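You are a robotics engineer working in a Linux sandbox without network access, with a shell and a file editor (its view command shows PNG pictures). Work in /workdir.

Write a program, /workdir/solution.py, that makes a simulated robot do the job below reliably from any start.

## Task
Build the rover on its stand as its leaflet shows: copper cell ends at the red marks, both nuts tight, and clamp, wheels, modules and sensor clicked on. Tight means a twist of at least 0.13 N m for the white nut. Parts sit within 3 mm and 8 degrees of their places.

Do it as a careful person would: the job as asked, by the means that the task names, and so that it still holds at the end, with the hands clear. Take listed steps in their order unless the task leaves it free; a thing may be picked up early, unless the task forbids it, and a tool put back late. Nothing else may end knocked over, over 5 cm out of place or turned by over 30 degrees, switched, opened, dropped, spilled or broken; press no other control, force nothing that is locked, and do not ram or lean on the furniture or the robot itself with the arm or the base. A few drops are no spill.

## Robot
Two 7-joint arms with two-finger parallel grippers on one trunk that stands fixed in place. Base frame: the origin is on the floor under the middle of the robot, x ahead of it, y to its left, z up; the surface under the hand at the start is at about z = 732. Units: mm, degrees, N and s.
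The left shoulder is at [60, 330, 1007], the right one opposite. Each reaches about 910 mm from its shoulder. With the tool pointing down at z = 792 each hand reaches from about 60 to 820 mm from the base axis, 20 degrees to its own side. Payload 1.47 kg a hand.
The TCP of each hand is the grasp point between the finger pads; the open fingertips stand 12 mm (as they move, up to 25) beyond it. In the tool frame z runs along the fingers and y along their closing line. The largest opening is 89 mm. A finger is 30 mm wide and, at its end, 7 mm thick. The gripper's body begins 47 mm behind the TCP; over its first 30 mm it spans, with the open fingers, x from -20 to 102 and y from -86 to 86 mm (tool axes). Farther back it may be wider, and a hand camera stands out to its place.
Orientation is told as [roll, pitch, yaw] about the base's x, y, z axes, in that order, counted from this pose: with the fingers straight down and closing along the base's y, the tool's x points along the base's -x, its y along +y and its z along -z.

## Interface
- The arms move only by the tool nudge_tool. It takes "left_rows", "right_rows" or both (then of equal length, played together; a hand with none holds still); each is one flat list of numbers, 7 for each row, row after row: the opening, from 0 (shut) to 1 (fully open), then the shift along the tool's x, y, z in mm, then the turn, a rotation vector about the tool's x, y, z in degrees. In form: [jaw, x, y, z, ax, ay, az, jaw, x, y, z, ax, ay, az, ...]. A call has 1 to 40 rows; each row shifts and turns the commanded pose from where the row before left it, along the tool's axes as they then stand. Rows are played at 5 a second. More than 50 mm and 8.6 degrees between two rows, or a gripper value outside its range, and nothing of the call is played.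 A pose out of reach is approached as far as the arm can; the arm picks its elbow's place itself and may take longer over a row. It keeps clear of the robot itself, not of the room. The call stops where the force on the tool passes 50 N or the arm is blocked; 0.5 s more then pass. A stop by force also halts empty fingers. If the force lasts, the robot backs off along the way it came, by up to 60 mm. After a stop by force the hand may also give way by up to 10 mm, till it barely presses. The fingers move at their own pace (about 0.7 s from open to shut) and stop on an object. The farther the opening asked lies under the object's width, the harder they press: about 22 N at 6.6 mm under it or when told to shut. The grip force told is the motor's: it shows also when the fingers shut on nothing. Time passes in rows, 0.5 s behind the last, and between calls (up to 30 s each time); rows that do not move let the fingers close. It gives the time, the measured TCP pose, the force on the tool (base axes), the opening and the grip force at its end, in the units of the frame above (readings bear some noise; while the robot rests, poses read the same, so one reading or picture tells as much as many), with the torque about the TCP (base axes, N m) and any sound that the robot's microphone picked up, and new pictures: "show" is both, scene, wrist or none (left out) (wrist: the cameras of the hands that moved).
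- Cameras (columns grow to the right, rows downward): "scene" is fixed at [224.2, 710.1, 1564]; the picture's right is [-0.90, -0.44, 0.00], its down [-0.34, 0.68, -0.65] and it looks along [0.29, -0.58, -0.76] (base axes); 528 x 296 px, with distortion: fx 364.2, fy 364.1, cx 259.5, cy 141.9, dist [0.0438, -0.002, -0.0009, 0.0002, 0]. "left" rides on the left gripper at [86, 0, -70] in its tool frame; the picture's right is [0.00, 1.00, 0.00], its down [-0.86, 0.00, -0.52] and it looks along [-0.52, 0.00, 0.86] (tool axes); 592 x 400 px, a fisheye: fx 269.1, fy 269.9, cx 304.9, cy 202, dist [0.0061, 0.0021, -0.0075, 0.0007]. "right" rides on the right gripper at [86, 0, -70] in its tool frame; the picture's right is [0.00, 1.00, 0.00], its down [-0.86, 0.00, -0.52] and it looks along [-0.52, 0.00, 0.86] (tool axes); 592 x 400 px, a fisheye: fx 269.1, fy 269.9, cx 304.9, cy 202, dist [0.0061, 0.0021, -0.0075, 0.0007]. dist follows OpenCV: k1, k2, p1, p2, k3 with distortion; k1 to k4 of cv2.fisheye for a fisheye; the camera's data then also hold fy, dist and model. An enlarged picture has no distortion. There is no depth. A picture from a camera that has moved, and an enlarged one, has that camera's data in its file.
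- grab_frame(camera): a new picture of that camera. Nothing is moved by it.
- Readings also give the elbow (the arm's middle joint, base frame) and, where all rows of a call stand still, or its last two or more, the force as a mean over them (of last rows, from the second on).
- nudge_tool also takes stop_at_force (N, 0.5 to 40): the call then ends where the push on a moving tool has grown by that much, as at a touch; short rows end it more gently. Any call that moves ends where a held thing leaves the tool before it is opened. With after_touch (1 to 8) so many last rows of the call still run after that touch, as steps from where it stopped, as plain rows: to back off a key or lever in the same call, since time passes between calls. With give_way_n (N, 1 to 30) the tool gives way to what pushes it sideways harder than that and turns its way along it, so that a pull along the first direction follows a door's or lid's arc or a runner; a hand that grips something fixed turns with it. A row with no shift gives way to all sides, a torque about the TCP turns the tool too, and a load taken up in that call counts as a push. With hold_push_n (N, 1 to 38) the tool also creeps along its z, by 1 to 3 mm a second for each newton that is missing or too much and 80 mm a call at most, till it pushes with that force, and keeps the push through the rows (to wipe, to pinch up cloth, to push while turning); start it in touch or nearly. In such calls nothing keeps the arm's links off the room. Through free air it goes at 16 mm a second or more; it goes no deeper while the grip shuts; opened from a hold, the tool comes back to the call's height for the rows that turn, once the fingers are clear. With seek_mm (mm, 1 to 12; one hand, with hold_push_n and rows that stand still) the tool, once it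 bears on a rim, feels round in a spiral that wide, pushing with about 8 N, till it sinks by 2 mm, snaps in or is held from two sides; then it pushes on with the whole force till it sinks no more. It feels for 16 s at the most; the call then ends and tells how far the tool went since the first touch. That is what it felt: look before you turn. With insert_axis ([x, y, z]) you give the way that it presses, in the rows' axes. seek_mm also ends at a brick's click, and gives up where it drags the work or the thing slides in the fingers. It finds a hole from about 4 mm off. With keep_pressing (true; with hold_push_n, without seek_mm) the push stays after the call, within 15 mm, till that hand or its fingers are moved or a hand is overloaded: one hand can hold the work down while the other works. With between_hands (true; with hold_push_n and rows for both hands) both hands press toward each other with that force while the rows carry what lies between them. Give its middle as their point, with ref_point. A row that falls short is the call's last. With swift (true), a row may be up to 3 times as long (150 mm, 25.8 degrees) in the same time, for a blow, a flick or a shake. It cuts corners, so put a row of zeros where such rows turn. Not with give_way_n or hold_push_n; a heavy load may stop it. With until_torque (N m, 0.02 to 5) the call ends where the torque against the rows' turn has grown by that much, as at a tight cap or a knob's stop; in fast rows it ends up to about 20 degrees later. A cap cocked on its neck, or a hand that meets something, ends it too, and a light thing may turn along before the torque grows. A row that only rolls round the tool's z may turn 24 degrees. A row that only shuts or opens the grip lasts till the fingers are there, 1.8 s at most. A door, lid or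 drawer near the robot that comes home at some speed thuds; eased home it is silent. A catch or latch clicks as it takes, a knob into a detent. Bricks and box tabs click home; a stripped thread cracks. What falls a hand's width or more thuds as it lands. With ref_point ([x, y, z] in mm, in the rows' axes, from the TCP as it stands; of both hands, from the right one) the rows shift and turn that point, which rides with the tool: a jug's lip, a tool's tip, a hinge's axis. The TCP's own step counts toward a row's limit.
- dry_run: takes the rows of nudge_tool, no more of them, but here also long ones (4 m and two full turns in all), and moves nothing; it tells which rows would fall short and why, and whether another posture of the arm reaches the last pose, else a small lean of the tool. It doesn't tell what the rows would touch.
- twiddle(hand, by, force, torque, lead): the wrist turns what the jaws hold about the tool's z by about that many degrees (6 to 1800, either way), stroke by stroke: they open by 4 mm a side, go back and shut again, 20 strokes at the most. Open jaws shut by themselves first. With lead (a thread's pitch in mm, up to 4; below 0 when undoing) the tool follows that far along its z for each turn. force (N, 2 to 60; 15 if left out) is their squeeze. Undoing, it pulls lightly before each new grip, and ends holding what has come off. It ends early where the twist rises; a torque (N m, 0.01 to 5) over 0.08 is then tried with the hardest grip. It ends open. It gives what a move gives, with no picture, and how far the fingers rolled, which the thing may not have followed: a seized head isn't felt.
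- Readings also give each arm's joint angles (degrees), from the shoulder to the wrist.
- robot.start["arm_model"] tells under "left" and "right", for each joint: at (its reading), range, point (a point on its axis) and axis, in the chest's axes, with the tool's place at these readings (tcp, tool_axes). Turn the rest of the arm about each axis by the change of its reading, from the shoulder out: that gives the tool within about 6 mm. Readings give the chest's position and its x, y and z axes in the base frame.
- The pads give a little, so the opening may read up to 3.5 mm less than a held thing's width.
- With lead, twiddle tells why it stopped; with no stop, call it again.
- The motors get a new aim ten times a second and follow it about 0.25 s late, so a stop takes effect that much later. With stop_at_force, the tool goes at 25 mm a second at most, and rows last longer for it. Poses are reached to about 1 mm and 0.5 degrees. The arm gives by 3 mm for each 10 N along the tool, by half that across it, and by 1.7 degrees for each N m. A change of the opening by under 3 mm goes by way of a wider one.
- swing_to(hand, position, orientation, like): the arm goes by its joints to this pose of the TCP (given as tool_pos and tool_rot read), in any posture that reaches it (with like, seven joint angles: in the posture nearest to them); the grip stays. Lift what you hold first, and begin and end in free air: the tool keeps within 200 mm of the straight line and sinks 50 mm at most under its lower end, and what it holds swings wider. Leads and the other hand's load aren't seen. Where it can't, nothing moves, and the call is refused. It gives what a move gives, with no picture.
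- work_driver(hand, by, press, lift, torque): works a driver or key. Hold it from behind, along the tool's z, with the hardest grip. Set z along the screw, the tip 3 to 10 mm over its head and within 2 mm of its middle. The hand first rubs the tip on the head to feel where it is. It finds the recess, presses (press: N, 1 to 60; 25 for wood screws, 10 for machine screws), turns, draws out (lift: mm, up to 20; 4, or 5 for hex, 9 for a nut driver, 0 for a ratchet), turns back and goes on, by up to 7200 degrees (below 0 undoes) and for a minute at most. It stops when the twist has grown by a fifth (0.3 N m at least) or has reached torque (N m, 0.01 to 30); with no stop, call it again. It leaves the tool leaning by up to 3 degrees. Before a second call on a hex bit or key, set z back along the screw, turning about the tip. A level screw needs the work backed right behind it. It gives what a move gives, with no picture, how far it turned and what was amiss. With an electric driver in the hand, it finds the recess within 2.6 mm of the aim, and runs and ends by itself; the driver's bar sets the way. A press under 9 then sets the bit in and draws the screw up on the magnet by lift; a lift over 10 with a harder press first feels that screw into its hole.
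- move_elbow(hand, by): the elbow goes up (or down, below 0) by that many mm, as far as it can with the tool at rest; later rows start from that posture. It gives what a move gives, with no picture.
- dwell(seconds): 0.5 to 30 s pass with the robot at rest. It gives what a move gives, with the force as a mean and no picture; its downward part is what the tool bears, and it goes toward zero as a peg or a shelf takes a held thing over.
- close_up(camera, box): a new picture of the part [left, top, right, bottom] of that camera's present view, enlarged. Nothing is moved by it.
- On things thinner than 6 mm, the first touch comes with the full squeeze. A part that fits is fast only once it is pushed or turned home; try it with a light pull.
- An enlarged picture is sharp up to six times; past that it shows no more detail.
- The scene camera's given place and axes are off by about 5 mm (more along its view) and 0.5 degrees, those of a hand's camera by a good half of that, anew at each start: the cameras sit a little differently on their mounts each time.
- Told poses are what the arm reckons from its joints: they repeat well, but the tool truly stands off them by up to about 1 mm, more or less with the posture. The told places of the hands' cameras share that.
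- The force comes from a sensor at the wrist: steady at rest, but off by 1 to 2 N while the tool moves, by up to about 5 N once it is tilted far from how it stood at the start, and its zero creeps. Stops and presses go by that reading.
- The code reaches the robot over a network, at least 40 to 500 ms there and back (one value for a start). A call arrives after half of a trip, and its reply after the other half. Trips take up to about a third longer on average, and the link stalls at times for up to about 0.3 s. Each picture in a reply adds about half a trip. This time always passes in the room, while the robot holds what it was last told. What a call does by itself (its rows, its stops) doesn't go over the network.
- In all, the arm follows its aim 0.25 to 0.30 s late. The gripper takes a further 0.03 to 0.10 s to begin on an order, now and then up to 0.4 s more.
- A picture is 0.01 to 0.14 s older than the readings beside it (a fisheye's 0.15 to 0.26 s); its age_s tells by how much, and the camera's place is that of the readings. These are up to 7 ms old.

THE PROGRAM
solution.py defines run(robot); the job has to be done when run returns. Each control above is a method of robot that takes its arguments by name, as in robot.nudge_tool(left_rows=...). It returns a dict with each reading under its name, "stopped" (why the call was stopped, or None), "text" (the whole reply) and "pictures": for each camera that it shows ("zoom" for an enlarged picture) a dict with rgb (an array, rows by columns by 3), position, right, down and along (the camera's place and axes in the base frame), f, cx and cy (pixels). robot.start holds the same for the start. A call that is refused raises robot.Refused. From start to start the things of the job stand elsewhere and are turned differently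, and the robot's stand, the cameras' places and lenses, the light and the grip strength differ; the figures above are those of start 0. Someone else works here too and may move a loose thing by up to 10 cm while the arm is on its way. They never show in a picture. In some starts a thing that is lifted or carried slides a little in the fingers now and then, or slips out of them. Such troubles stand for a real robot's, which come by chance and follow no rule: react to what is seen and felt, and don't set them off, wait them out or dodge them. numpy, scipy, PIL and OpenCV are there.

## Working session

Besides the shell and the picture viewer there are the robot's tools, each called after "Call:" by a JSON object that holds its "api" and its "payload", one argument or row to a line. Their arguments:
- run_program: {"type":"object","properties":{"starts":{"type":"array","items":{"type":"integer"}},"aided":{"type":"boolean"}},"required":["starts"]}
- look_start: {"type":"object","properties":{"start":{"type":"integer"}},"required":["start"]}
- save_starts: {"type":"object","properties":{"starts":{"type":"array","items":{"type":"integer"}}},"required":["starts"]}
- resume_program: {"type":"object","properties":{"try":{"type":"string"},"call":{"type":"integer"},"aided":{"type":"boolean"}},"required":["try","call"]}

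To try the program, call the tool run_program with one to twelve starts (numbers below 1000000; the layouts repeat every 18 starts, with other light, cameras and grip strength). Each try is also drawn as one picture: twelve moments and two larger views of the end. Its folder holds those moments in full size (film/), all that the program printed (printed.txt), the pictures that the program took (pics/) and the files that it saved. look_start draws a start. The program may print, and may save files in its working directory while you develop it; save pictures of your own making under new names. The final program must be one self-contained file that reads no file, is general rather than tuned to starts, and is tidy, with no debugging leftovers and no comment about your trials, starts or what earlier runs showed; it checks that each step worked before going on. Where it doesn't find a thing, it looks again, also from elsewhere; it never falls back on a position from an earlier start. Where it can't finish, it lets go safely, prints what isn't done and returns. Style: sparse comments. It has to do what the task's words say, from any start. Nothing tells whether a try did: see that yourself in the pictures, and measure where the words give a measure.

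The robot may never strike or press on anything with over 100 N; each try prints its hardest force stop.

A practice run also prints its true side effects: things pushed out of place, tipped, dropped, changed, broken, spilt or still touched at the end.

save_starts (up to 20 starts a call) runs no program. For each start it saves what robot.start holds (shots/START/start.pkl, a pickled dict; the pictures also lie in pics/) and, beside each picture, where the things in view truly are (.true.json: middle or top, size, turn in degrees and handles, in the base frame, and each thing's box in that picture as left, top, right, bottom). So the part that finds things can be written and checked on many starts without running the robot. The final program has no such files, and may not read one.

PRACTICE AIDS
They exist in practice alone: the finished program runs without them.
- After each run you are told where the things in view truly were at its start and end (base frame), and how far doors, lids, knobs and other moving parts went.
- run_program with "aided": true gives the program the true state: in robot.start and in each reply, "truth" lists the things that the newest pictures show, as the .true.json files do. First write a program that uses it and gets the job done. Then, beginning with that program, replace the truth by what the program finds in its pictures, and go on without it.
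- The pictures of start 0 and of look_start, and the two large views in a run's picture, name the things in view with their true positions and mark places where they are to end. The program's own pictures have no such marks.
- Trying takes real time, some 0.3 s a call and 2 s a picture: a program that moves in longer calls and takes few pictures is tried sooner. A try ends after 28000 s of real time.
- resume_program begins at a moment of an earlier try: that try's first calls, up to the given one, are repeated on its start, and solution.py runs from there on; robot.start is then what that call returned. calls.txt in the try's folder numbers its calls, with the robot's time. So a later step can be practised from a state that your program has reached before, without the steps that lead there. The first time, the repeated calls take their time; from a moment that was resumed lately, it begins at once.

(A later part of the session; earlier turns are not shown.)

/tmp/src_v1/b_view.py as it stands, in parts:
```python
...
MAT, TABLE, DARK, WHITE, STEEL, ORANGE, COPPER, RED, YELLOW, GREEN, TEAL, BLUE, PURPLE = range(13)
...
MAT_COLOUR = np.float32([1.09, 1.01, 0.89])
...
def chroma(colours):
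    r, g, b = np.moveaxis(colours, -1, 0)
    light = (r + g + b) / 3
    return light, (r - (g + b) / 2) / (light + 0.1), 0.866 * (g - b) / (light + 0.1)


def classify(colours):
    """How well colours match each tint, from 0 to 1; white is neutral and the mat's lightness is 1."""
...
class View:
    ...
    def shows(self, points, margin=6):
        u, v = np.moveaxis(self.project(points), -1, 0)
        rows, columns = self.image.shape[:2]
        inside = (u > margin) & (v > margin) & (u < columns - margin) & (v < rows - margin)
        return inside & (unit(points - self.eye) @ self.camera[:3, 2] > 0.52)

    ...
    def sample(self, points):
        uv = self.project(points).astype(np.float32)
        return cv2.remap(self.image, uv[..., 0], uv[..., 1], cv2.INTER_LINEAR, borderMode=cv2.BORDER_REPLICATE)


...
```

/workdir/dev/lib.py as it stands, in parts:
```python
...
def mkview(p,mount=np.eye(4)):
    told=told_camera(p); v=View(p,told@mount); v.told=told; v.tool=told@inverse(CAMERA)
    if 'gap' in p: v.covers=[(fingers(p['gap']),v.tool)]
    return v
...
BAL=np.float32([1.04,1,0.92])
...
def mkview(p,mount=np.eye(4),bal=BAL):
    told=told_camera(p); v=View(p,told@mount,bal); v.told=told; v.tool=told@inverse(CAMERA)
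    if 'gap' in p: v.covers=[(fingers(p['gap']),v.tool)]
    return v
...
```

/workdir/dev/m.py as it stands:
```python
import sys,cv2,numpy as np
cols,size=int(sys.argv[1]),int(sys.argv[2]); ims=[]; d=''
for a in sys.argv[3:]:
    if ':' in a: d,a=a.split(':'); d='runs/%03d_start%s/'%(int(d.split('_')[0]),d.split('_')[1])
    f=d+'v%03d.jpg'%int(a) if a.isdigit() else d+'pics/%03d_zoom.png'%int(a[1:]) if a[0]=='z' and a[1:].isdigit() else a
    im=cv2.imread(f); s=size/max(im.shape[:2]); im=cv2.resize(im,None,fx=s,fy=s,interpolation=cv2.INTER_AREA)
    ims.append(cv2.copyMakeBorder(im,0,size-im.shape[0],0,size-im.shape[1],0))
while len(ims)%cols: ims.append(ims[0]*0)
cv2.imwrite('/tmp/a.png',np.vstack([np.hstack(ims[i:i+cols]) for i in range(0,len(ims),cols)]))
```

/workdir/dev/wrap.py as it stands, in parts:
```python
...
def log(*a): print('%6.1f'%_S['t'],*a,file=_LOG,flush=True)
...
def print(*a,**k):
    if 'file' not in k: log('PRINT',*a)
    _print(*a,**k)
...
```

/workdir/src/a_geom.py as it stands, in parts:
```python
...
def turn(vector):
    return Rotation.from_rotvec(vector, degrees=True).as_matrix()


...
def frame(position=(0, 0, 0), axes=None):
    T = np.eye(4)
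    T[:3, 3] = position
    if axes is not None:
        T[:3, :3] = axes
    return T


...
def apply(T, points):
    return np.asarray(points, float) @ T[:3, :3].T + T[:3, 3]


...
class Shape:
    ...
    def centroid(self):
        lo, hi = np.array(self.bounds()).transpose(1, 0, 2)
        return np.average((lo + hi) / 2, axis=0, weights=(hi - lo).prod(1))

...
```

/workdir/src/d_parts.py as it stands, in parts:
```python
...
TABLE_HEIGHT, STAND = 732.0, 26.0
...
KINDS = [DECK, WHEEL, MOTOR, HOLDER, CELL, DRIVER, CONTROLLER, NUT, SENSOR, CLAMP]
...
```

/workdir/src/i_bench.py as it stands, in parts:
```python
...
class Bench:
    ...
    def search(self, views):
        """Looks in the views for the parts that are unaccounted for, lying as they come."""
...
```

View /workdir/start0/pics/000_scene.png

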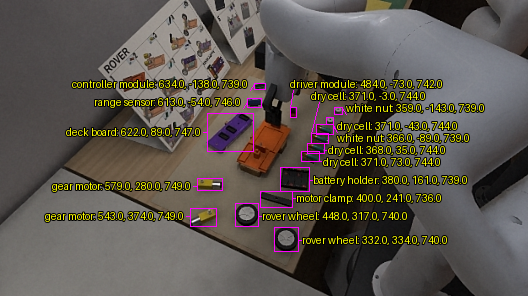

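```bash
cd /workdir && cat runs/016_start25/pics/041_left.json | head -c 900; echo; cat > dev/t23.py <<'EOF'
exec(open('/workdir/dev/lib.py').read())
import json,re
def pic(f):
    j=json.load(open(f[:-4]+'.json')); j['rgb']=cv2.imread(f)[:,:,::-1].copy(); return j
for d in sorted(glob.glob('/workdir/runs/01[56]_start*')):
    fs=sorted(glob.glob(d+'/pics/*.png')); log=open(d+'/log.txt').read()
    for hand in ('right','left'):
        f=[a for a,b in zip(fs,fs[1:]) if hand in a and 'zoom' in b][0]
        m=re.search(r'bearings %s mount \[(.*?)\] chassis \[(.*?)\] \[(.*?)\] \[(.*?)\]'%hand,log); mo,c,r,b=[np.array(x.split(),float) for x in m.groups()]
        p=pic(f); v=mkview(p); C=frame(c,turn(r))
        a = np.radians(np.arange(0, 360, 2))
        ring = apply(C, np.stack(np.broadcast_arrays(np.outer([120, 130, 140, 150], np.cos(a)), np.outer([75, 85, 95, 105], np.sin(a)), -STAND), -1))
        col=v.sample(ring)[v.shows(ring)]; light,A,B=chroma(col)
        keep=(light>0.6*np.percentile(light,70))&(np.hypot(A,B)<0.4)
        cast=np.median(col[keep]/col[keep][:,1:2],0)/MAT_COLOUR
        print(d[-8:],hand,b,BAL*cast/cast[1],len(col),keep.sum(),(classify(col)[TABLE]>.3).sum())
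EOF
python3 dev/t23.py
```

```text
{"position": [654.5, 36.9, 937.9], "right": [0.341, -0.9401, -0.0032], "down": [-0.8026, -0.2929, 0.5195], "along": [-0.4893, -0.1746, -0.8545], "f": 269.1, "cx": 304.9, "cy": 202.0, "fy": 269.9, "dist": [0.0061, 0.0021, -0.0075, 0.0007], "model": "fisheye", "age_s": 0.228}
_start13 right [1.05 1.   0.95] [1.05 1.   0.95] 720 514 512
_start13 left [1.06 1.   0.91] [1.06 1.   0.91] 720 494 493
5_start3 right [1.04 1.   0.98] [1.04 1.   0.98] 720 579 579
5_start3 left [1.01 1.   0.97] [1.01 1.   0.97] 720 585 498
5_start8 right [1.01 1.   0.96] [1.01 1.   0.96] 720 621 619
5_start8 left [1.04 1.   0.93] [1.04 1.   0.93] 720 618 619
_start18 right [1.03 1.   0.91] [1.03 1.   0.91] 720 620 586
_start18 left [1.06 1.   0.89] [1.06 1.   0.89] 720 563 525
_start19 right [1.12 1.   0.82] [1.12 1.   0.82] 720 602 611
_start19 left [1.03 1.   0.89] [1.03 1.   0.89] 720 583 592
_start20 right [1.   1.   0.96] [0.99 1.   0.96] 720 614 518
_start20 left [1.03 1.   0.94] [1.03 1.   0.94] 720 615 599
_start22 right [1.02 1.   0.98] [1.02 1.   0.98] 720 569 477
_start22 left [1.04 1.   0.95] [1.04 1.   0.95] 720 590 553
_start23 right [1.08 1.   0.94] [1.08 1.   0.94] 720 622 599
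_start23 left [1.07 1.   0.94] [1.07 1.   0.94] 720 602 565
_start24 right [1.06 1.   0.95] [1.06 1.   0.95] 720 618 619
_start24 left [1.02 1.   0.96] [1.02 1.   0.96] 720 614 616
_start25 right [1.04 1.   0.98] [1.04 1.   0.98] 720 557 528
_start25 left [1.04 1.   0.92] [1.   1.   1.02] 720 560 24
_start27 right [1.12 1.   0.82] [1.12 1.   0.82] 720 580 591
_start27 left [1.14 1.   0.83] [1.14 1.   0.83] 720 508 573
_start28 right [1.   1.   0.92] [1.   1.   0.92] 720 598 585
_start28 left [1.04 1.   0.91] [1.04 1.   0.91] 720 599 585
```

```bash
cd /workdir && python3 dev/sum.py 16; python3 dev/sum.py 15; python3 dev/sum.py 14; grep -h -B4 "slipped out" runs/01[3-6]*/log.txt | cut -c1-220
```

```text
18 | controller: seek [0.0, -0.1, -4.0]
19 | right wheel: the wheel is not where it was v037 ; holder: slid x0.1 z-2.9 b-0 v052 ; deck: seek [-0.5, -1.9, -10.9] ; controller: seek [0.0, -0.1, -4.3] ; sensor: the sensor slipped out of the fingers v115 ; sensor: the sensor cannot be brought to its seat v118 ; sensor: the sensor cannot be brought to its seat v118 ; sensor: the sensor cannot be brought to its seat v118 ; sensor: the sensor cannot be brought to its seat v118 ; sensor: the sensor cannot be brought to its seat v118 ; sensor: the sensor cannot be brought to its seat v118 ; sensor: the sensor cannot be brought to its seat v118 ; sensor: the sensor cannot be brought to its seat v118 ; sensor: the sensor cannot be brought to its seat v118 ; Stopped, as the sensor cannot be brought to its seat. Not done: sensor v118
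20 | clamp: the clamp has gone v020 ; controller: seek [-0.1, 0.0, -4.6]
22 | right wheel: the wheel is not where it was v046 ; right wheel: the wheel is not where it was v066 ; right wheel: NOT HOME [-2.31 15.52 -0.47 -1.84 0.21 -1.71] ; right wheel: NOT HOME [-1.42 15.91 -0.12 -1.58 -0.09 -1.81] ; right wheel: NOT HOME [-2.8 17.04 -0.64 -1.75 0.04 -2.06] ; right wheel: the right wheel did not go on v091 ; right wheel: the wheel is not where it was v092 ; right wheel: the wheel is not where it was v112 ; right wheel: NOT HOME [-2.1 17.22 0.01 -1.32 -0.02 -1.45] ; right wheel: NOT HOME [-2.27 18.14 0.09 -1.11 -0.02 -1.52] ; right wheel: NOT HOME [-3.78 20.55 -0.24 -1.42 0.88 -1.14] ; right wheel: the right wheel did not go on v137 ; right wheel: NOT HOME [-2.55 19.38 -0.52 -2.03 0.5 -1.07] ; right wheel: NOT HOME [-2.28 19.64 -0.62 -1.61 0.51 -0.95] ; right wheel: NOT HOME [-2.26 19.46 -0.79 -1.52 0.71 -0.84] ; right wheel: the right wheel did not go on v145 ; right wheel: NOT HOME [-1.82 20.34 0.2 -1.58 0.1 -1.66] ; right wheel: NOT HOME [-0.39 21.46 0.06 -1.63 0.29 -0.96] ; right wheel: NOT HOME [-0.03 22.7 -0.72 -1.65 0.08 -0.74] ; right wheel: the right wheel did not go on v153 ; right wheel: the wheel is not where it was v154 ; right wheel: NOT HOME [-1.48 18.43 0.38 -1.14 0.19 -1.45] ; right wheel: NOT HOME [-2.28 18.84 -0.03 -1.56 0.39 -1.18] ; right wheel: NOT HOME [-2.02 19.24 -0.12 -1.38 0.39 -1.31] ; right wheel: the right wheel did not go on v181 ; Stopped, as the right wheel did not go on. Not done: right wheel, hold v181
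23 | cell 1: seek [-0.5, -0.8, -2.4] ; controller: seek [-0.1, 0.1, -4.0]
24 | right wheel: the wheel is not where it was v040 ; rear nut: the nut has gone v097 ; controller: seek [0.1, -0.1, -4.7] ; sensor: seek [-0.2, 0.0, -0.6]
25 | left motor: no motor was found v021 ; left motor: no motor was found v039 ; left motor: no motor was found v057 ; left motor: no motor was found v075 ; left motor: no motor was found v093 ; left motor: no motor was found v109 ; left motor: no motor was found v127 ; left motor: no motor was found v145 ; left motor: no motor was found v163 ; left motor: no motor was found v181 ; Stopped, as no motor was found. Not done: left motor, right motor, cla v181
27 | right motor: seek [0.8, 1.8, -0.1] ; holder: seek [-0.3, 0.6, -0.1] ; driver: seek [-0.6, 1.1, -4.3] ; controller: seek [-0.3, 0.1, -4.6]
28 | cell 2: seek [1.0, 1.2, -0.2] ; controller: seek [-0.3, 0.0, -5.1] ; sensor: seek [-0.4, 0.1, -0.6]
3 | left motor: slid x0.7 z-3.2 b-1 v003 ; clamp: the fingers did not close on the clamp v020 ; clamp: the clamp is not where it was v021 ; left wheel: the left hand did not arrive (stopped in row 15 (left hand v032 ; left wheel: the wheel slipped out of the fingers v032 ; left wheel: the left hand did not arrive (stopped in row 26 (left hand v037 ; left wheel: the wheel slipped out of the fingers v037 ; left wheel: slid x0.4 z-3.9 b-0 v043 ; cell 2: NOT SEATED cell 2 [-0.16 -0.04 2.28 -0.1 0. 0.04] [0.69] v081 ; cell 4: slid x-1.7 z-0.8 b-0 v092 ; controller: seek [-0.2, -0.3, -4.6] ; sensor: seek [-0.2, -0.1, -0.7]
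8 | cell 3: seek [-0.4, 1.2, -3.5] ; cell 4: slid x-2.5 z2.8 b0 v073 ; cell 4: seek [-0.8, -0.6, -2.3] ; cell 4: NOT HOME [1.26 -0.28 2.33 -0.16 -0.1 1.24] ; cell 4: seek [-2.2, -4.5, -4.9] ; controller: seek [-0.7, -0.1, -4.6]
13 | left motor: the motor has gone v003 ; cell 1: seek [-0.2, 0.5, -4.4] ; controller: slid x1.8 z-0.5 b0 v115 ; controller: seek [-1.2, -2.2, -4.8] ; sensor: seek [0.1, -0.5, -0.7]
3 | right wheel: slid x-0.6 z-2.0 b2 v036 ; right wheel: seek [0.6, -1.3, -1.1] ; right wheel: NOT HOME [2.96 0.95 -4.54 -1.37 2.51 -0.37] ; right wheel: slid x3.8 z-0.5 b-8 v044 ; right wheel: the wheel has slid in the fingers v044 ; right wheel: seek [7.3, 0.6, 3.4] ; right wheel: NOT HOME [-0.03 4.7 1.37 -4.11 0.7 -1.28] ; right wheel: NOT HOME [0.63 4.01 -0.13 -1.44 0.04 -0.9 ] ; right wheel: NOT HOME [0.33 3.7 -0.18 -1.61 0.54 -1.12] ; right wheel: the right wheel did not go on v052 ; right wheel: NOT HOME [0.37 4.25 -0.06 -1.48 0.43 -0.91] ; right wheel: NOT HOME [0.22 3.89 -0.94 -1.28 0.62 -0.74] ; right wheel: NOT HOME [0.67 4.05 -0.8 -1.44 0.42 -1. ] ; right wheel: the right wheel did not go on v060 ; right wheel: the wheel is not where it was v061 ; right wheel: the wheel is not where it was v071 ; right wheel: the wheel is not where it was v081 ; right wheel: the wheel is not where it was v091 ; Stopped, as the wheel is not where it was. Not done: right wheel, hold v091
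8 | left motor: the motor is not where it was v001 ; right wheel: seek [0.7, -0.2, -0.3] ; right wheel: NOT HOME [0.91 -4.31 -3.42 -1.66 1.93 -0.64] ; right wheel: heard: pop ; right wheel: the left hand did not arrive (None) v044 ; right wheel: seek [6.4, 1.8, 2.6] ; right wheel: NOT HOME [-0.51 5.04 1.58 -3.52 1.01 -0.51] ; right wheel: NOT HOME [0.99 4.03 0.2 -1.58 0.05 -0.47] ; right wheel: NOT HOME [1.46 3.88 -0.4 -1.38 0.35 -0.63] ; right wheel: the right wheel did not go on v052 ; right wheel: NOT HOME [1.28 4.2 0.3 -1.5 0.56 -0.58] ; right wheel: NOT HOME [1.37 4.18 0.05 -1.48 0.46 -0.56] ; right wheel: NOT HOME [1.12 4.04 -1.1 -1.76 0.56 -0.61] ; right wheel: the right wheel did not go on v060 ; right wheel: NOT HOME [0.43 4.44 -0.32 -1.81 0.17 -0.75] ; right wheel: NOT HOME [0.21 4.39 -1.26 -1.95 0.48 -0.74] ; right wheel: NOT HOME [0.68 4.69 -0.44 -1.77 -0.03 -1.12] ; right wheel: the right wheel did not go on v068 ; right wheel: NOT HOME [1.3 4.46 -0.26 -1.79 0.48 -0.68] ; right wheel: NOT HOME [1.04 4.01 -1.2 -2.01 0.48 -0.83] ; right wheel: NOT HOME [1.24 3.48 -0.19 -1.74 -0.12 -0.78] ; right wheel: the right wheel did not go on v076 ; right wheel: NOT HOME [0.69 4.11 -0.72 -1.72 0.07 -0.72] ; right wheel: NOT HOME [0.81 4.71 -0.62 -1.88 0.17 -0.82] ; right wheel: NOT HOME [1.18 3.9 -1.19 -1.89 0.27 -0.82] ; right wheel: the right wheel did not go on v084 ; right wheel: NOT HOME [1.22 4.71 -1.16 -1.98 0.16 -0.49] ; right wheel: NOT HOME [0.95 4.45 -1.24 -2.1 0.46 -0.62] ; right wheel: NOT HOME [0.77 3.65 -0.68 -1.79 -0.05 -0.63] ; right wheel: the right wheel did not go on v092 ; Stopped, as the right wheel did not go on. Not done: right wheel, hold v092
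13 | right wheel: seek [0.5, -1.3, -1.2] ; right wheel: NOT HOME [3.56 -3.24 -3.24 -1.27 2.66 -0.65] ; right wheel: slid x1.9 z-0.2 b-3 v045 ; right wheel: seek [10.6, 0.8, -0.7] ; right wheel: NOT HOME [-0.35 3.08 -0.5 -2.29 0.03 -1.5 ] ; right wheel: seek [5.6, 0.4, 1.7] ; right wheel: NOT HOME [1.46 4.3 1.73 -2.87 0.83 -1.47] ; right wheel: the right wheel did not go on v048 ; right wheel: NOT HOME [0.19 3.84 -0.1 -1.37 0.58 -1.23] ; right wheel: NOT HOME [0.11 3.31 0.08 -1.32 0.19 -0.84] ; right wheel: the left hand did not arrive (None) v054 ; right wheel: NOT HOME [0.67 3.65 -0.33 -1.43 0.79 -0.99] ; right wheel: the left hand did not arrive (None) v058 ; right wheel: NOT HOME [0.88 3.76 -0.08 -1.4 0.59 -1.1 ] ; right wheel: NOT HOME [0.11 3.98 0.17 -1.51 0.19 -1.21] ; right wheel: NOT HOME [-0.42 3.78 -0.21 -1.98 0. -1.06] ; right wheel: the left hand did not arrive (None) v066 ; right wheel: slid x0.4 z-2.0 b-1 v069 ; right wheel: NOT HOME [0.7 3.93 -1. -2.05 0.3 -0.91] ; right wheel: NOT HOME [1.27 3.82 -1.09 -1.51 0.59 -0.98] ; right wheel: NOT HOME [0.75 3.81 0.37 -1.9 0.1 -1.02] ; right wheel: the right wheel did not go on v074 ; right wheel: the wheel is not where it was v075 ; right wheel: NOT HOME [0.82 3.95 -0.68 -1.89 0. -0.89] ; right wheel: NOT HOME [-0.18 4.13 -0.53 -2.09 0.19 -1.07] ; right wheel: NOT HOME [0.8 3.98 -1.17 -2.05 0. -0.91] ; right wheel: the right wheel did not go on v094 ; Stopped, as the right wheel did not go on. Not done: right wheel, hold v094
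14 | right wheel: seek [0.4, -0.6, -1.6] ; right wheel: NOT HOME [1.74 3.13 -4.88 -1.02 1.8 -0.19] ; right wheel: slid x8.9 z-0.8 b-10 v047 ; right wheel: the wheel has slid in the fingers v047 ; right wheel: seek [0.5, -0.6, -0.7] ; right wheel: NOT HOME [1.16 -5.24 -4.29 -1.49 1.65 -0.49] ; right wheel: heard: pop ; right wheel: the left hand did not arrive (None) v051 ; right wheel: slid x1.1 z-4.8 b-2 v054 ; right wheel: NOT HOME [1.18 6.41 -1.72 -1.58 0.34 -0.6 ] ; right wheel: slid x3.4 z-3.8 b-2 v056 ; right wheel: the wheel has slid in the fingers v056 ; right wheel: NOT HOME [0.98 3.65 0.01 -1.54 0.33 -0.39] ; right wheel: NOT HOME [0.92 3.74 -1. -1.96 0.33 -0.68] ; right wheel: NOT HOME [0.55 3.9 -1.03 -2.02 0.53 -0.78] ; right wheel: the right wheel did not go on v064 ; right wheel: slid x0.7 z-5.3 b-2 v067 ; right wheel: the wheel has slid in the fingers v067 ; right wheel: slid x0.8 z-2.1 b-0 v070 ; right wheel: NOT HOME [0.21 3.46 -0.77 -1.67 -0.05 -1.46] ; right wheel: NOT HOME [0.23 2.98 -0.41 -2.11 0.07 -1.71] ; right wheel: NOT HOME [0.23 3.11 -0.07 -1.69 0.26 -1.7 ] ; right wheel: the right wheel did not go on v075 ; right wheel: NOT HOME [0.94 3.5 -0.78 -1.81 0.45 -0.75] ; right wheel: NOT HOME [0.61 3.56 -0.47 -1.91 0.04 -0.75] ; right wheel: NOT HOME [0.77 3.61 -0.45 -1.92 0.04 -0.62] ; right wheel: the right wheel did not go on v083 ; Stopped, as the right wheel did not go on. Not done: right wheel, hold v083
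chest position: [0.2, -0.0, 1006.9]
chest axes: [[1.0, 0.0, -0.0002], [0.0, 1.0, -0.0001], [0.0002, 0.0001, 1.0]]
stopped in row 15 (left hand): the held thing left the tool; the commanded pose is now the measured one
 298.8 PRINT left wheel: the left hand did not arrive (stopped in row 15 (left hand): the held thing left the tool; the commanded pose is now the measured one)
 299.8 PRINT left wheel: the wheel slipped out of the fingers
--
chest position: [-0.0, 0.1, 1006.9]
chest axes: [[1.0, 0.0001, 0.0], [-0.0001, 1.0, -0.0002], [0.0, 0.0002, 1.0]]
stopped in row 26 (left hand): the held thing left the tool; the commanded pose is now the measured one
 338.7 PRINT left wheel: the left hand did not arrive (stopped in row 26 (left hand): the held thing left the tool; the commanded pose is now the measured one)
 339.7 PRINT left wheel: the wheel slipped out of the fingers
--
right joints allow a turn about the tool's z of: [240.0, -170.0]
chest position: [-0.0, 0.1, 1007.2]
chest axes: [[1.0, 0.0, 0.0], [0.0, 1.0, -0.0001], [0.0, 0.0001, 1.0]]
stopped in row 11 (right hand): the held thing left the tool; the commanded pose is now the measured one
1090.5 PRINT sensor: the sensor slipped out of the fingers
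```

```bash
cd /workdir && cat dev/t22.py; cat dev/t11.py; cat > /tmp/u.py <<'EOF'
exec(open('/workdir/dev/lib.py').read())
for k in KINDS:
    print(k.name,k.shape.centroid(),[tuple(np.round(f[2],2).tolist()) for f in k.faces])
EOF
python3 /tmp/u.py
```

```text
exec(open('/workdir/dev/lib.py').read())
b,jobs=state(sorted(glob.glob('runs/016_start18/state_*.gz'),key=lambda f:int(f.split('_')[-1][:-3]))[0])
for h in b.hands: h.setbacks=[]
b.parts=[]; rng=np.random.default_rng(0); done=set()
for job in jobs:
    k=job.kind
    if k.name in done or (sys.argv[1:] and k.name not in sys.argv[1:]): continue
    done.add(k.name)
    if job.base: job.base.part=Part(job.base.kind,np.eye(4)); job.base.part.fitted=job.base.seat
    for face in k.faces:
        out=[]; t=time.time()
        for spot in ((450,-120),(600,300),(640,-80)):
            p=Part(k,k.resting(turn(Z*rng.uniform(0,360))@face,np.array([*spot,b.floor]))); b.parts=[p]; seq=[]
            for n in range(4):
                g=b.route(job,p,b.hands)
                if g is None: seq.append('X'); break
                if g.goal is None: seq.append('fit%.0f'%g.cost); break
                lean=lambda T:round(np.degrees(np.arctan2(T[2,0],-T[2,2])))
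                seq.append('w%.0f:%d>%d'%(g.width,lean(g.pose@g.grip),lean(g.goal@g.grip))); p.pose=k.settled(g.goal,b.floor)
            out.append(' '.join(seq))
        print(k.name,face[2],'|'.join(out),'%.0fs'%(time.time()-t),flush=True)
exec(open('/workdir/dev/lib.py').read())
M=L('dev/mounts.pkl'); B=L('dev/balances.pkl')
class Rb: pass
def offline(s,cls):
    d=D(s); r=Rb(); r.start=L(f'shots/{s}/start.pkl'); b=cls(r)
    for h in b.hands: h.mount,h.chassis=M[s,h.name]; h.balance=B[s,h.name]
    b.hand=b.hands[0]; vs=[mkview(d[f'survey_{h}{k}'],M[s,h][0],B[s,h]) for h in ('left','right') for k in range(4)]
    b.room=Room(Plan(vs,b.chassis[:3,3]-Z*26,(400,520),2.)); b.search(vs)
    for p in b.parts: b.room.forget(p.kind.shape,p.pose,p.kind.rest==0)
    return b,r
if __name__=='__main__':
  for s in map(int,sys.argv[1:]):
    b,r=offline(s,Builder)
    print('start',s,b.chassis[:3,3],len(b.parts)); t0=time.time(); out=[]
    for job in leaflet():
        for k in range(6):
            try: part,plan,g=b.choose(job)
            except Trouble as e: out.append(job.name+' NONE'); part=b.loose(job.kind)[0]; break
            b.hand=g.hand; lean=lambda T:np.degrees(np.arctan2(T[2,0],-T[2,2]))
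            if g.goal is None: out.append('%s %s%.1f'%(job.name[:7],g.hand.name[0],g.cost)); break
            out.append('[%s%s %.1f %.0f>%.0f by %.0f]'%('ASIDE '+part.kind.name+' ' if plan==b.aside else '',g.hand.name[0],g.cost,lean(g.pose@g.grip),lean(g.goal@g.grip),np.linalg.norm(g.goal[:2,3]-g.pose[:2,3]))); part.pose=part.kind.settled(g.goal,b.room.floor)
        part.fitted=inverse(b.chassis)@b.seat_of(job); job.part=part
    print('  ','; '.join(out),'%.1fs'%(time.time()-t0))
deck [1.44 0.   2.04] [(0.0, 0.0, 1.0), (0.0, 0.0, -1.0)]
wheel [0. 0. 8.] [(0.0, 0.0, 1.0), (0.0, 0.0, -1.0), (-0.92, 0.38, -0.0)]
motor [-1.4  0.   9.6] [(0.0, 0.0, 1.0), (1.0, 0.0, 0.0), (-1.0, 0.0, 0.0), (0.0, 1.0, 0.0), (-0.0, -1.0, 0.0), (0.88, 0.0, -0.48), (-0.3, 0.12, -0.94), (-0.3, -0.12, -0.94)]
holder [0.   0.   3.91] [(0.0, 0.0, 1.0), (0.0, 0.0, -1.0), (0.0, 1.0, 0.0)]
cell [ 0.   -0.57  0.  ] [(0.0, 0.0, 1.0), (0.0, 1.0, 0.0)]
driver [0.   0.   9.51] [(0.0, 0.0, 1.0), (0.0, 0.0, -1.0), (-0.0, 0.74, -0.67), (-0.98, 0.0, -0.22), (0.78, -0.0, 0.63)]
controller [0.   0.   7.48] [(0.0, 0.0, 1.0), (0.0, 0.0, -1.0), (1.0, 0.0, 0.0), (-0.71, 0.0, -0.7), (0.78, -0.0, 0.63)]
nut [0.   0.   8.08] [(0.0, 0.0, 1.0), (0.0, 0.0, -1.0), (1.0, 0.0, 0.0), (-0.68, 0.09, 0.73)]
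sensor [-0.2   0.   15.15] [(0.0, 0.0, 1.0), (1.0, 0.0, 0.0), (-1.0, 0.0, 0.0), (-0.23, 0.0, -0.97)]
clamp [0.  0.  4.5] [(0.0, 0.0, 1.0), (0.0, 0.0, -1.0), (1.0, 0.0, 0.0)]
```

```bash
cd /workdir && python3 dev/m.py 4 330 16_22:46 66 16_24:40 16_19:37 16_19:115 116 117 118 && cat dev/lg.sh
```

```text
#!/bin/bash
# lg.sh run start from to [width]
f=/workdir/runs/$(printf %03d $1)_start$2/log.txt
sed -n "/$3/,/$4/p" $f | grep -v "^chest\|joints allow\|^left_\|^right_\|^$" | sed -e 's/stopped in row [0-9]* *: */STOP /; s/  */ /g' | cut -c1-${5:-170}
```

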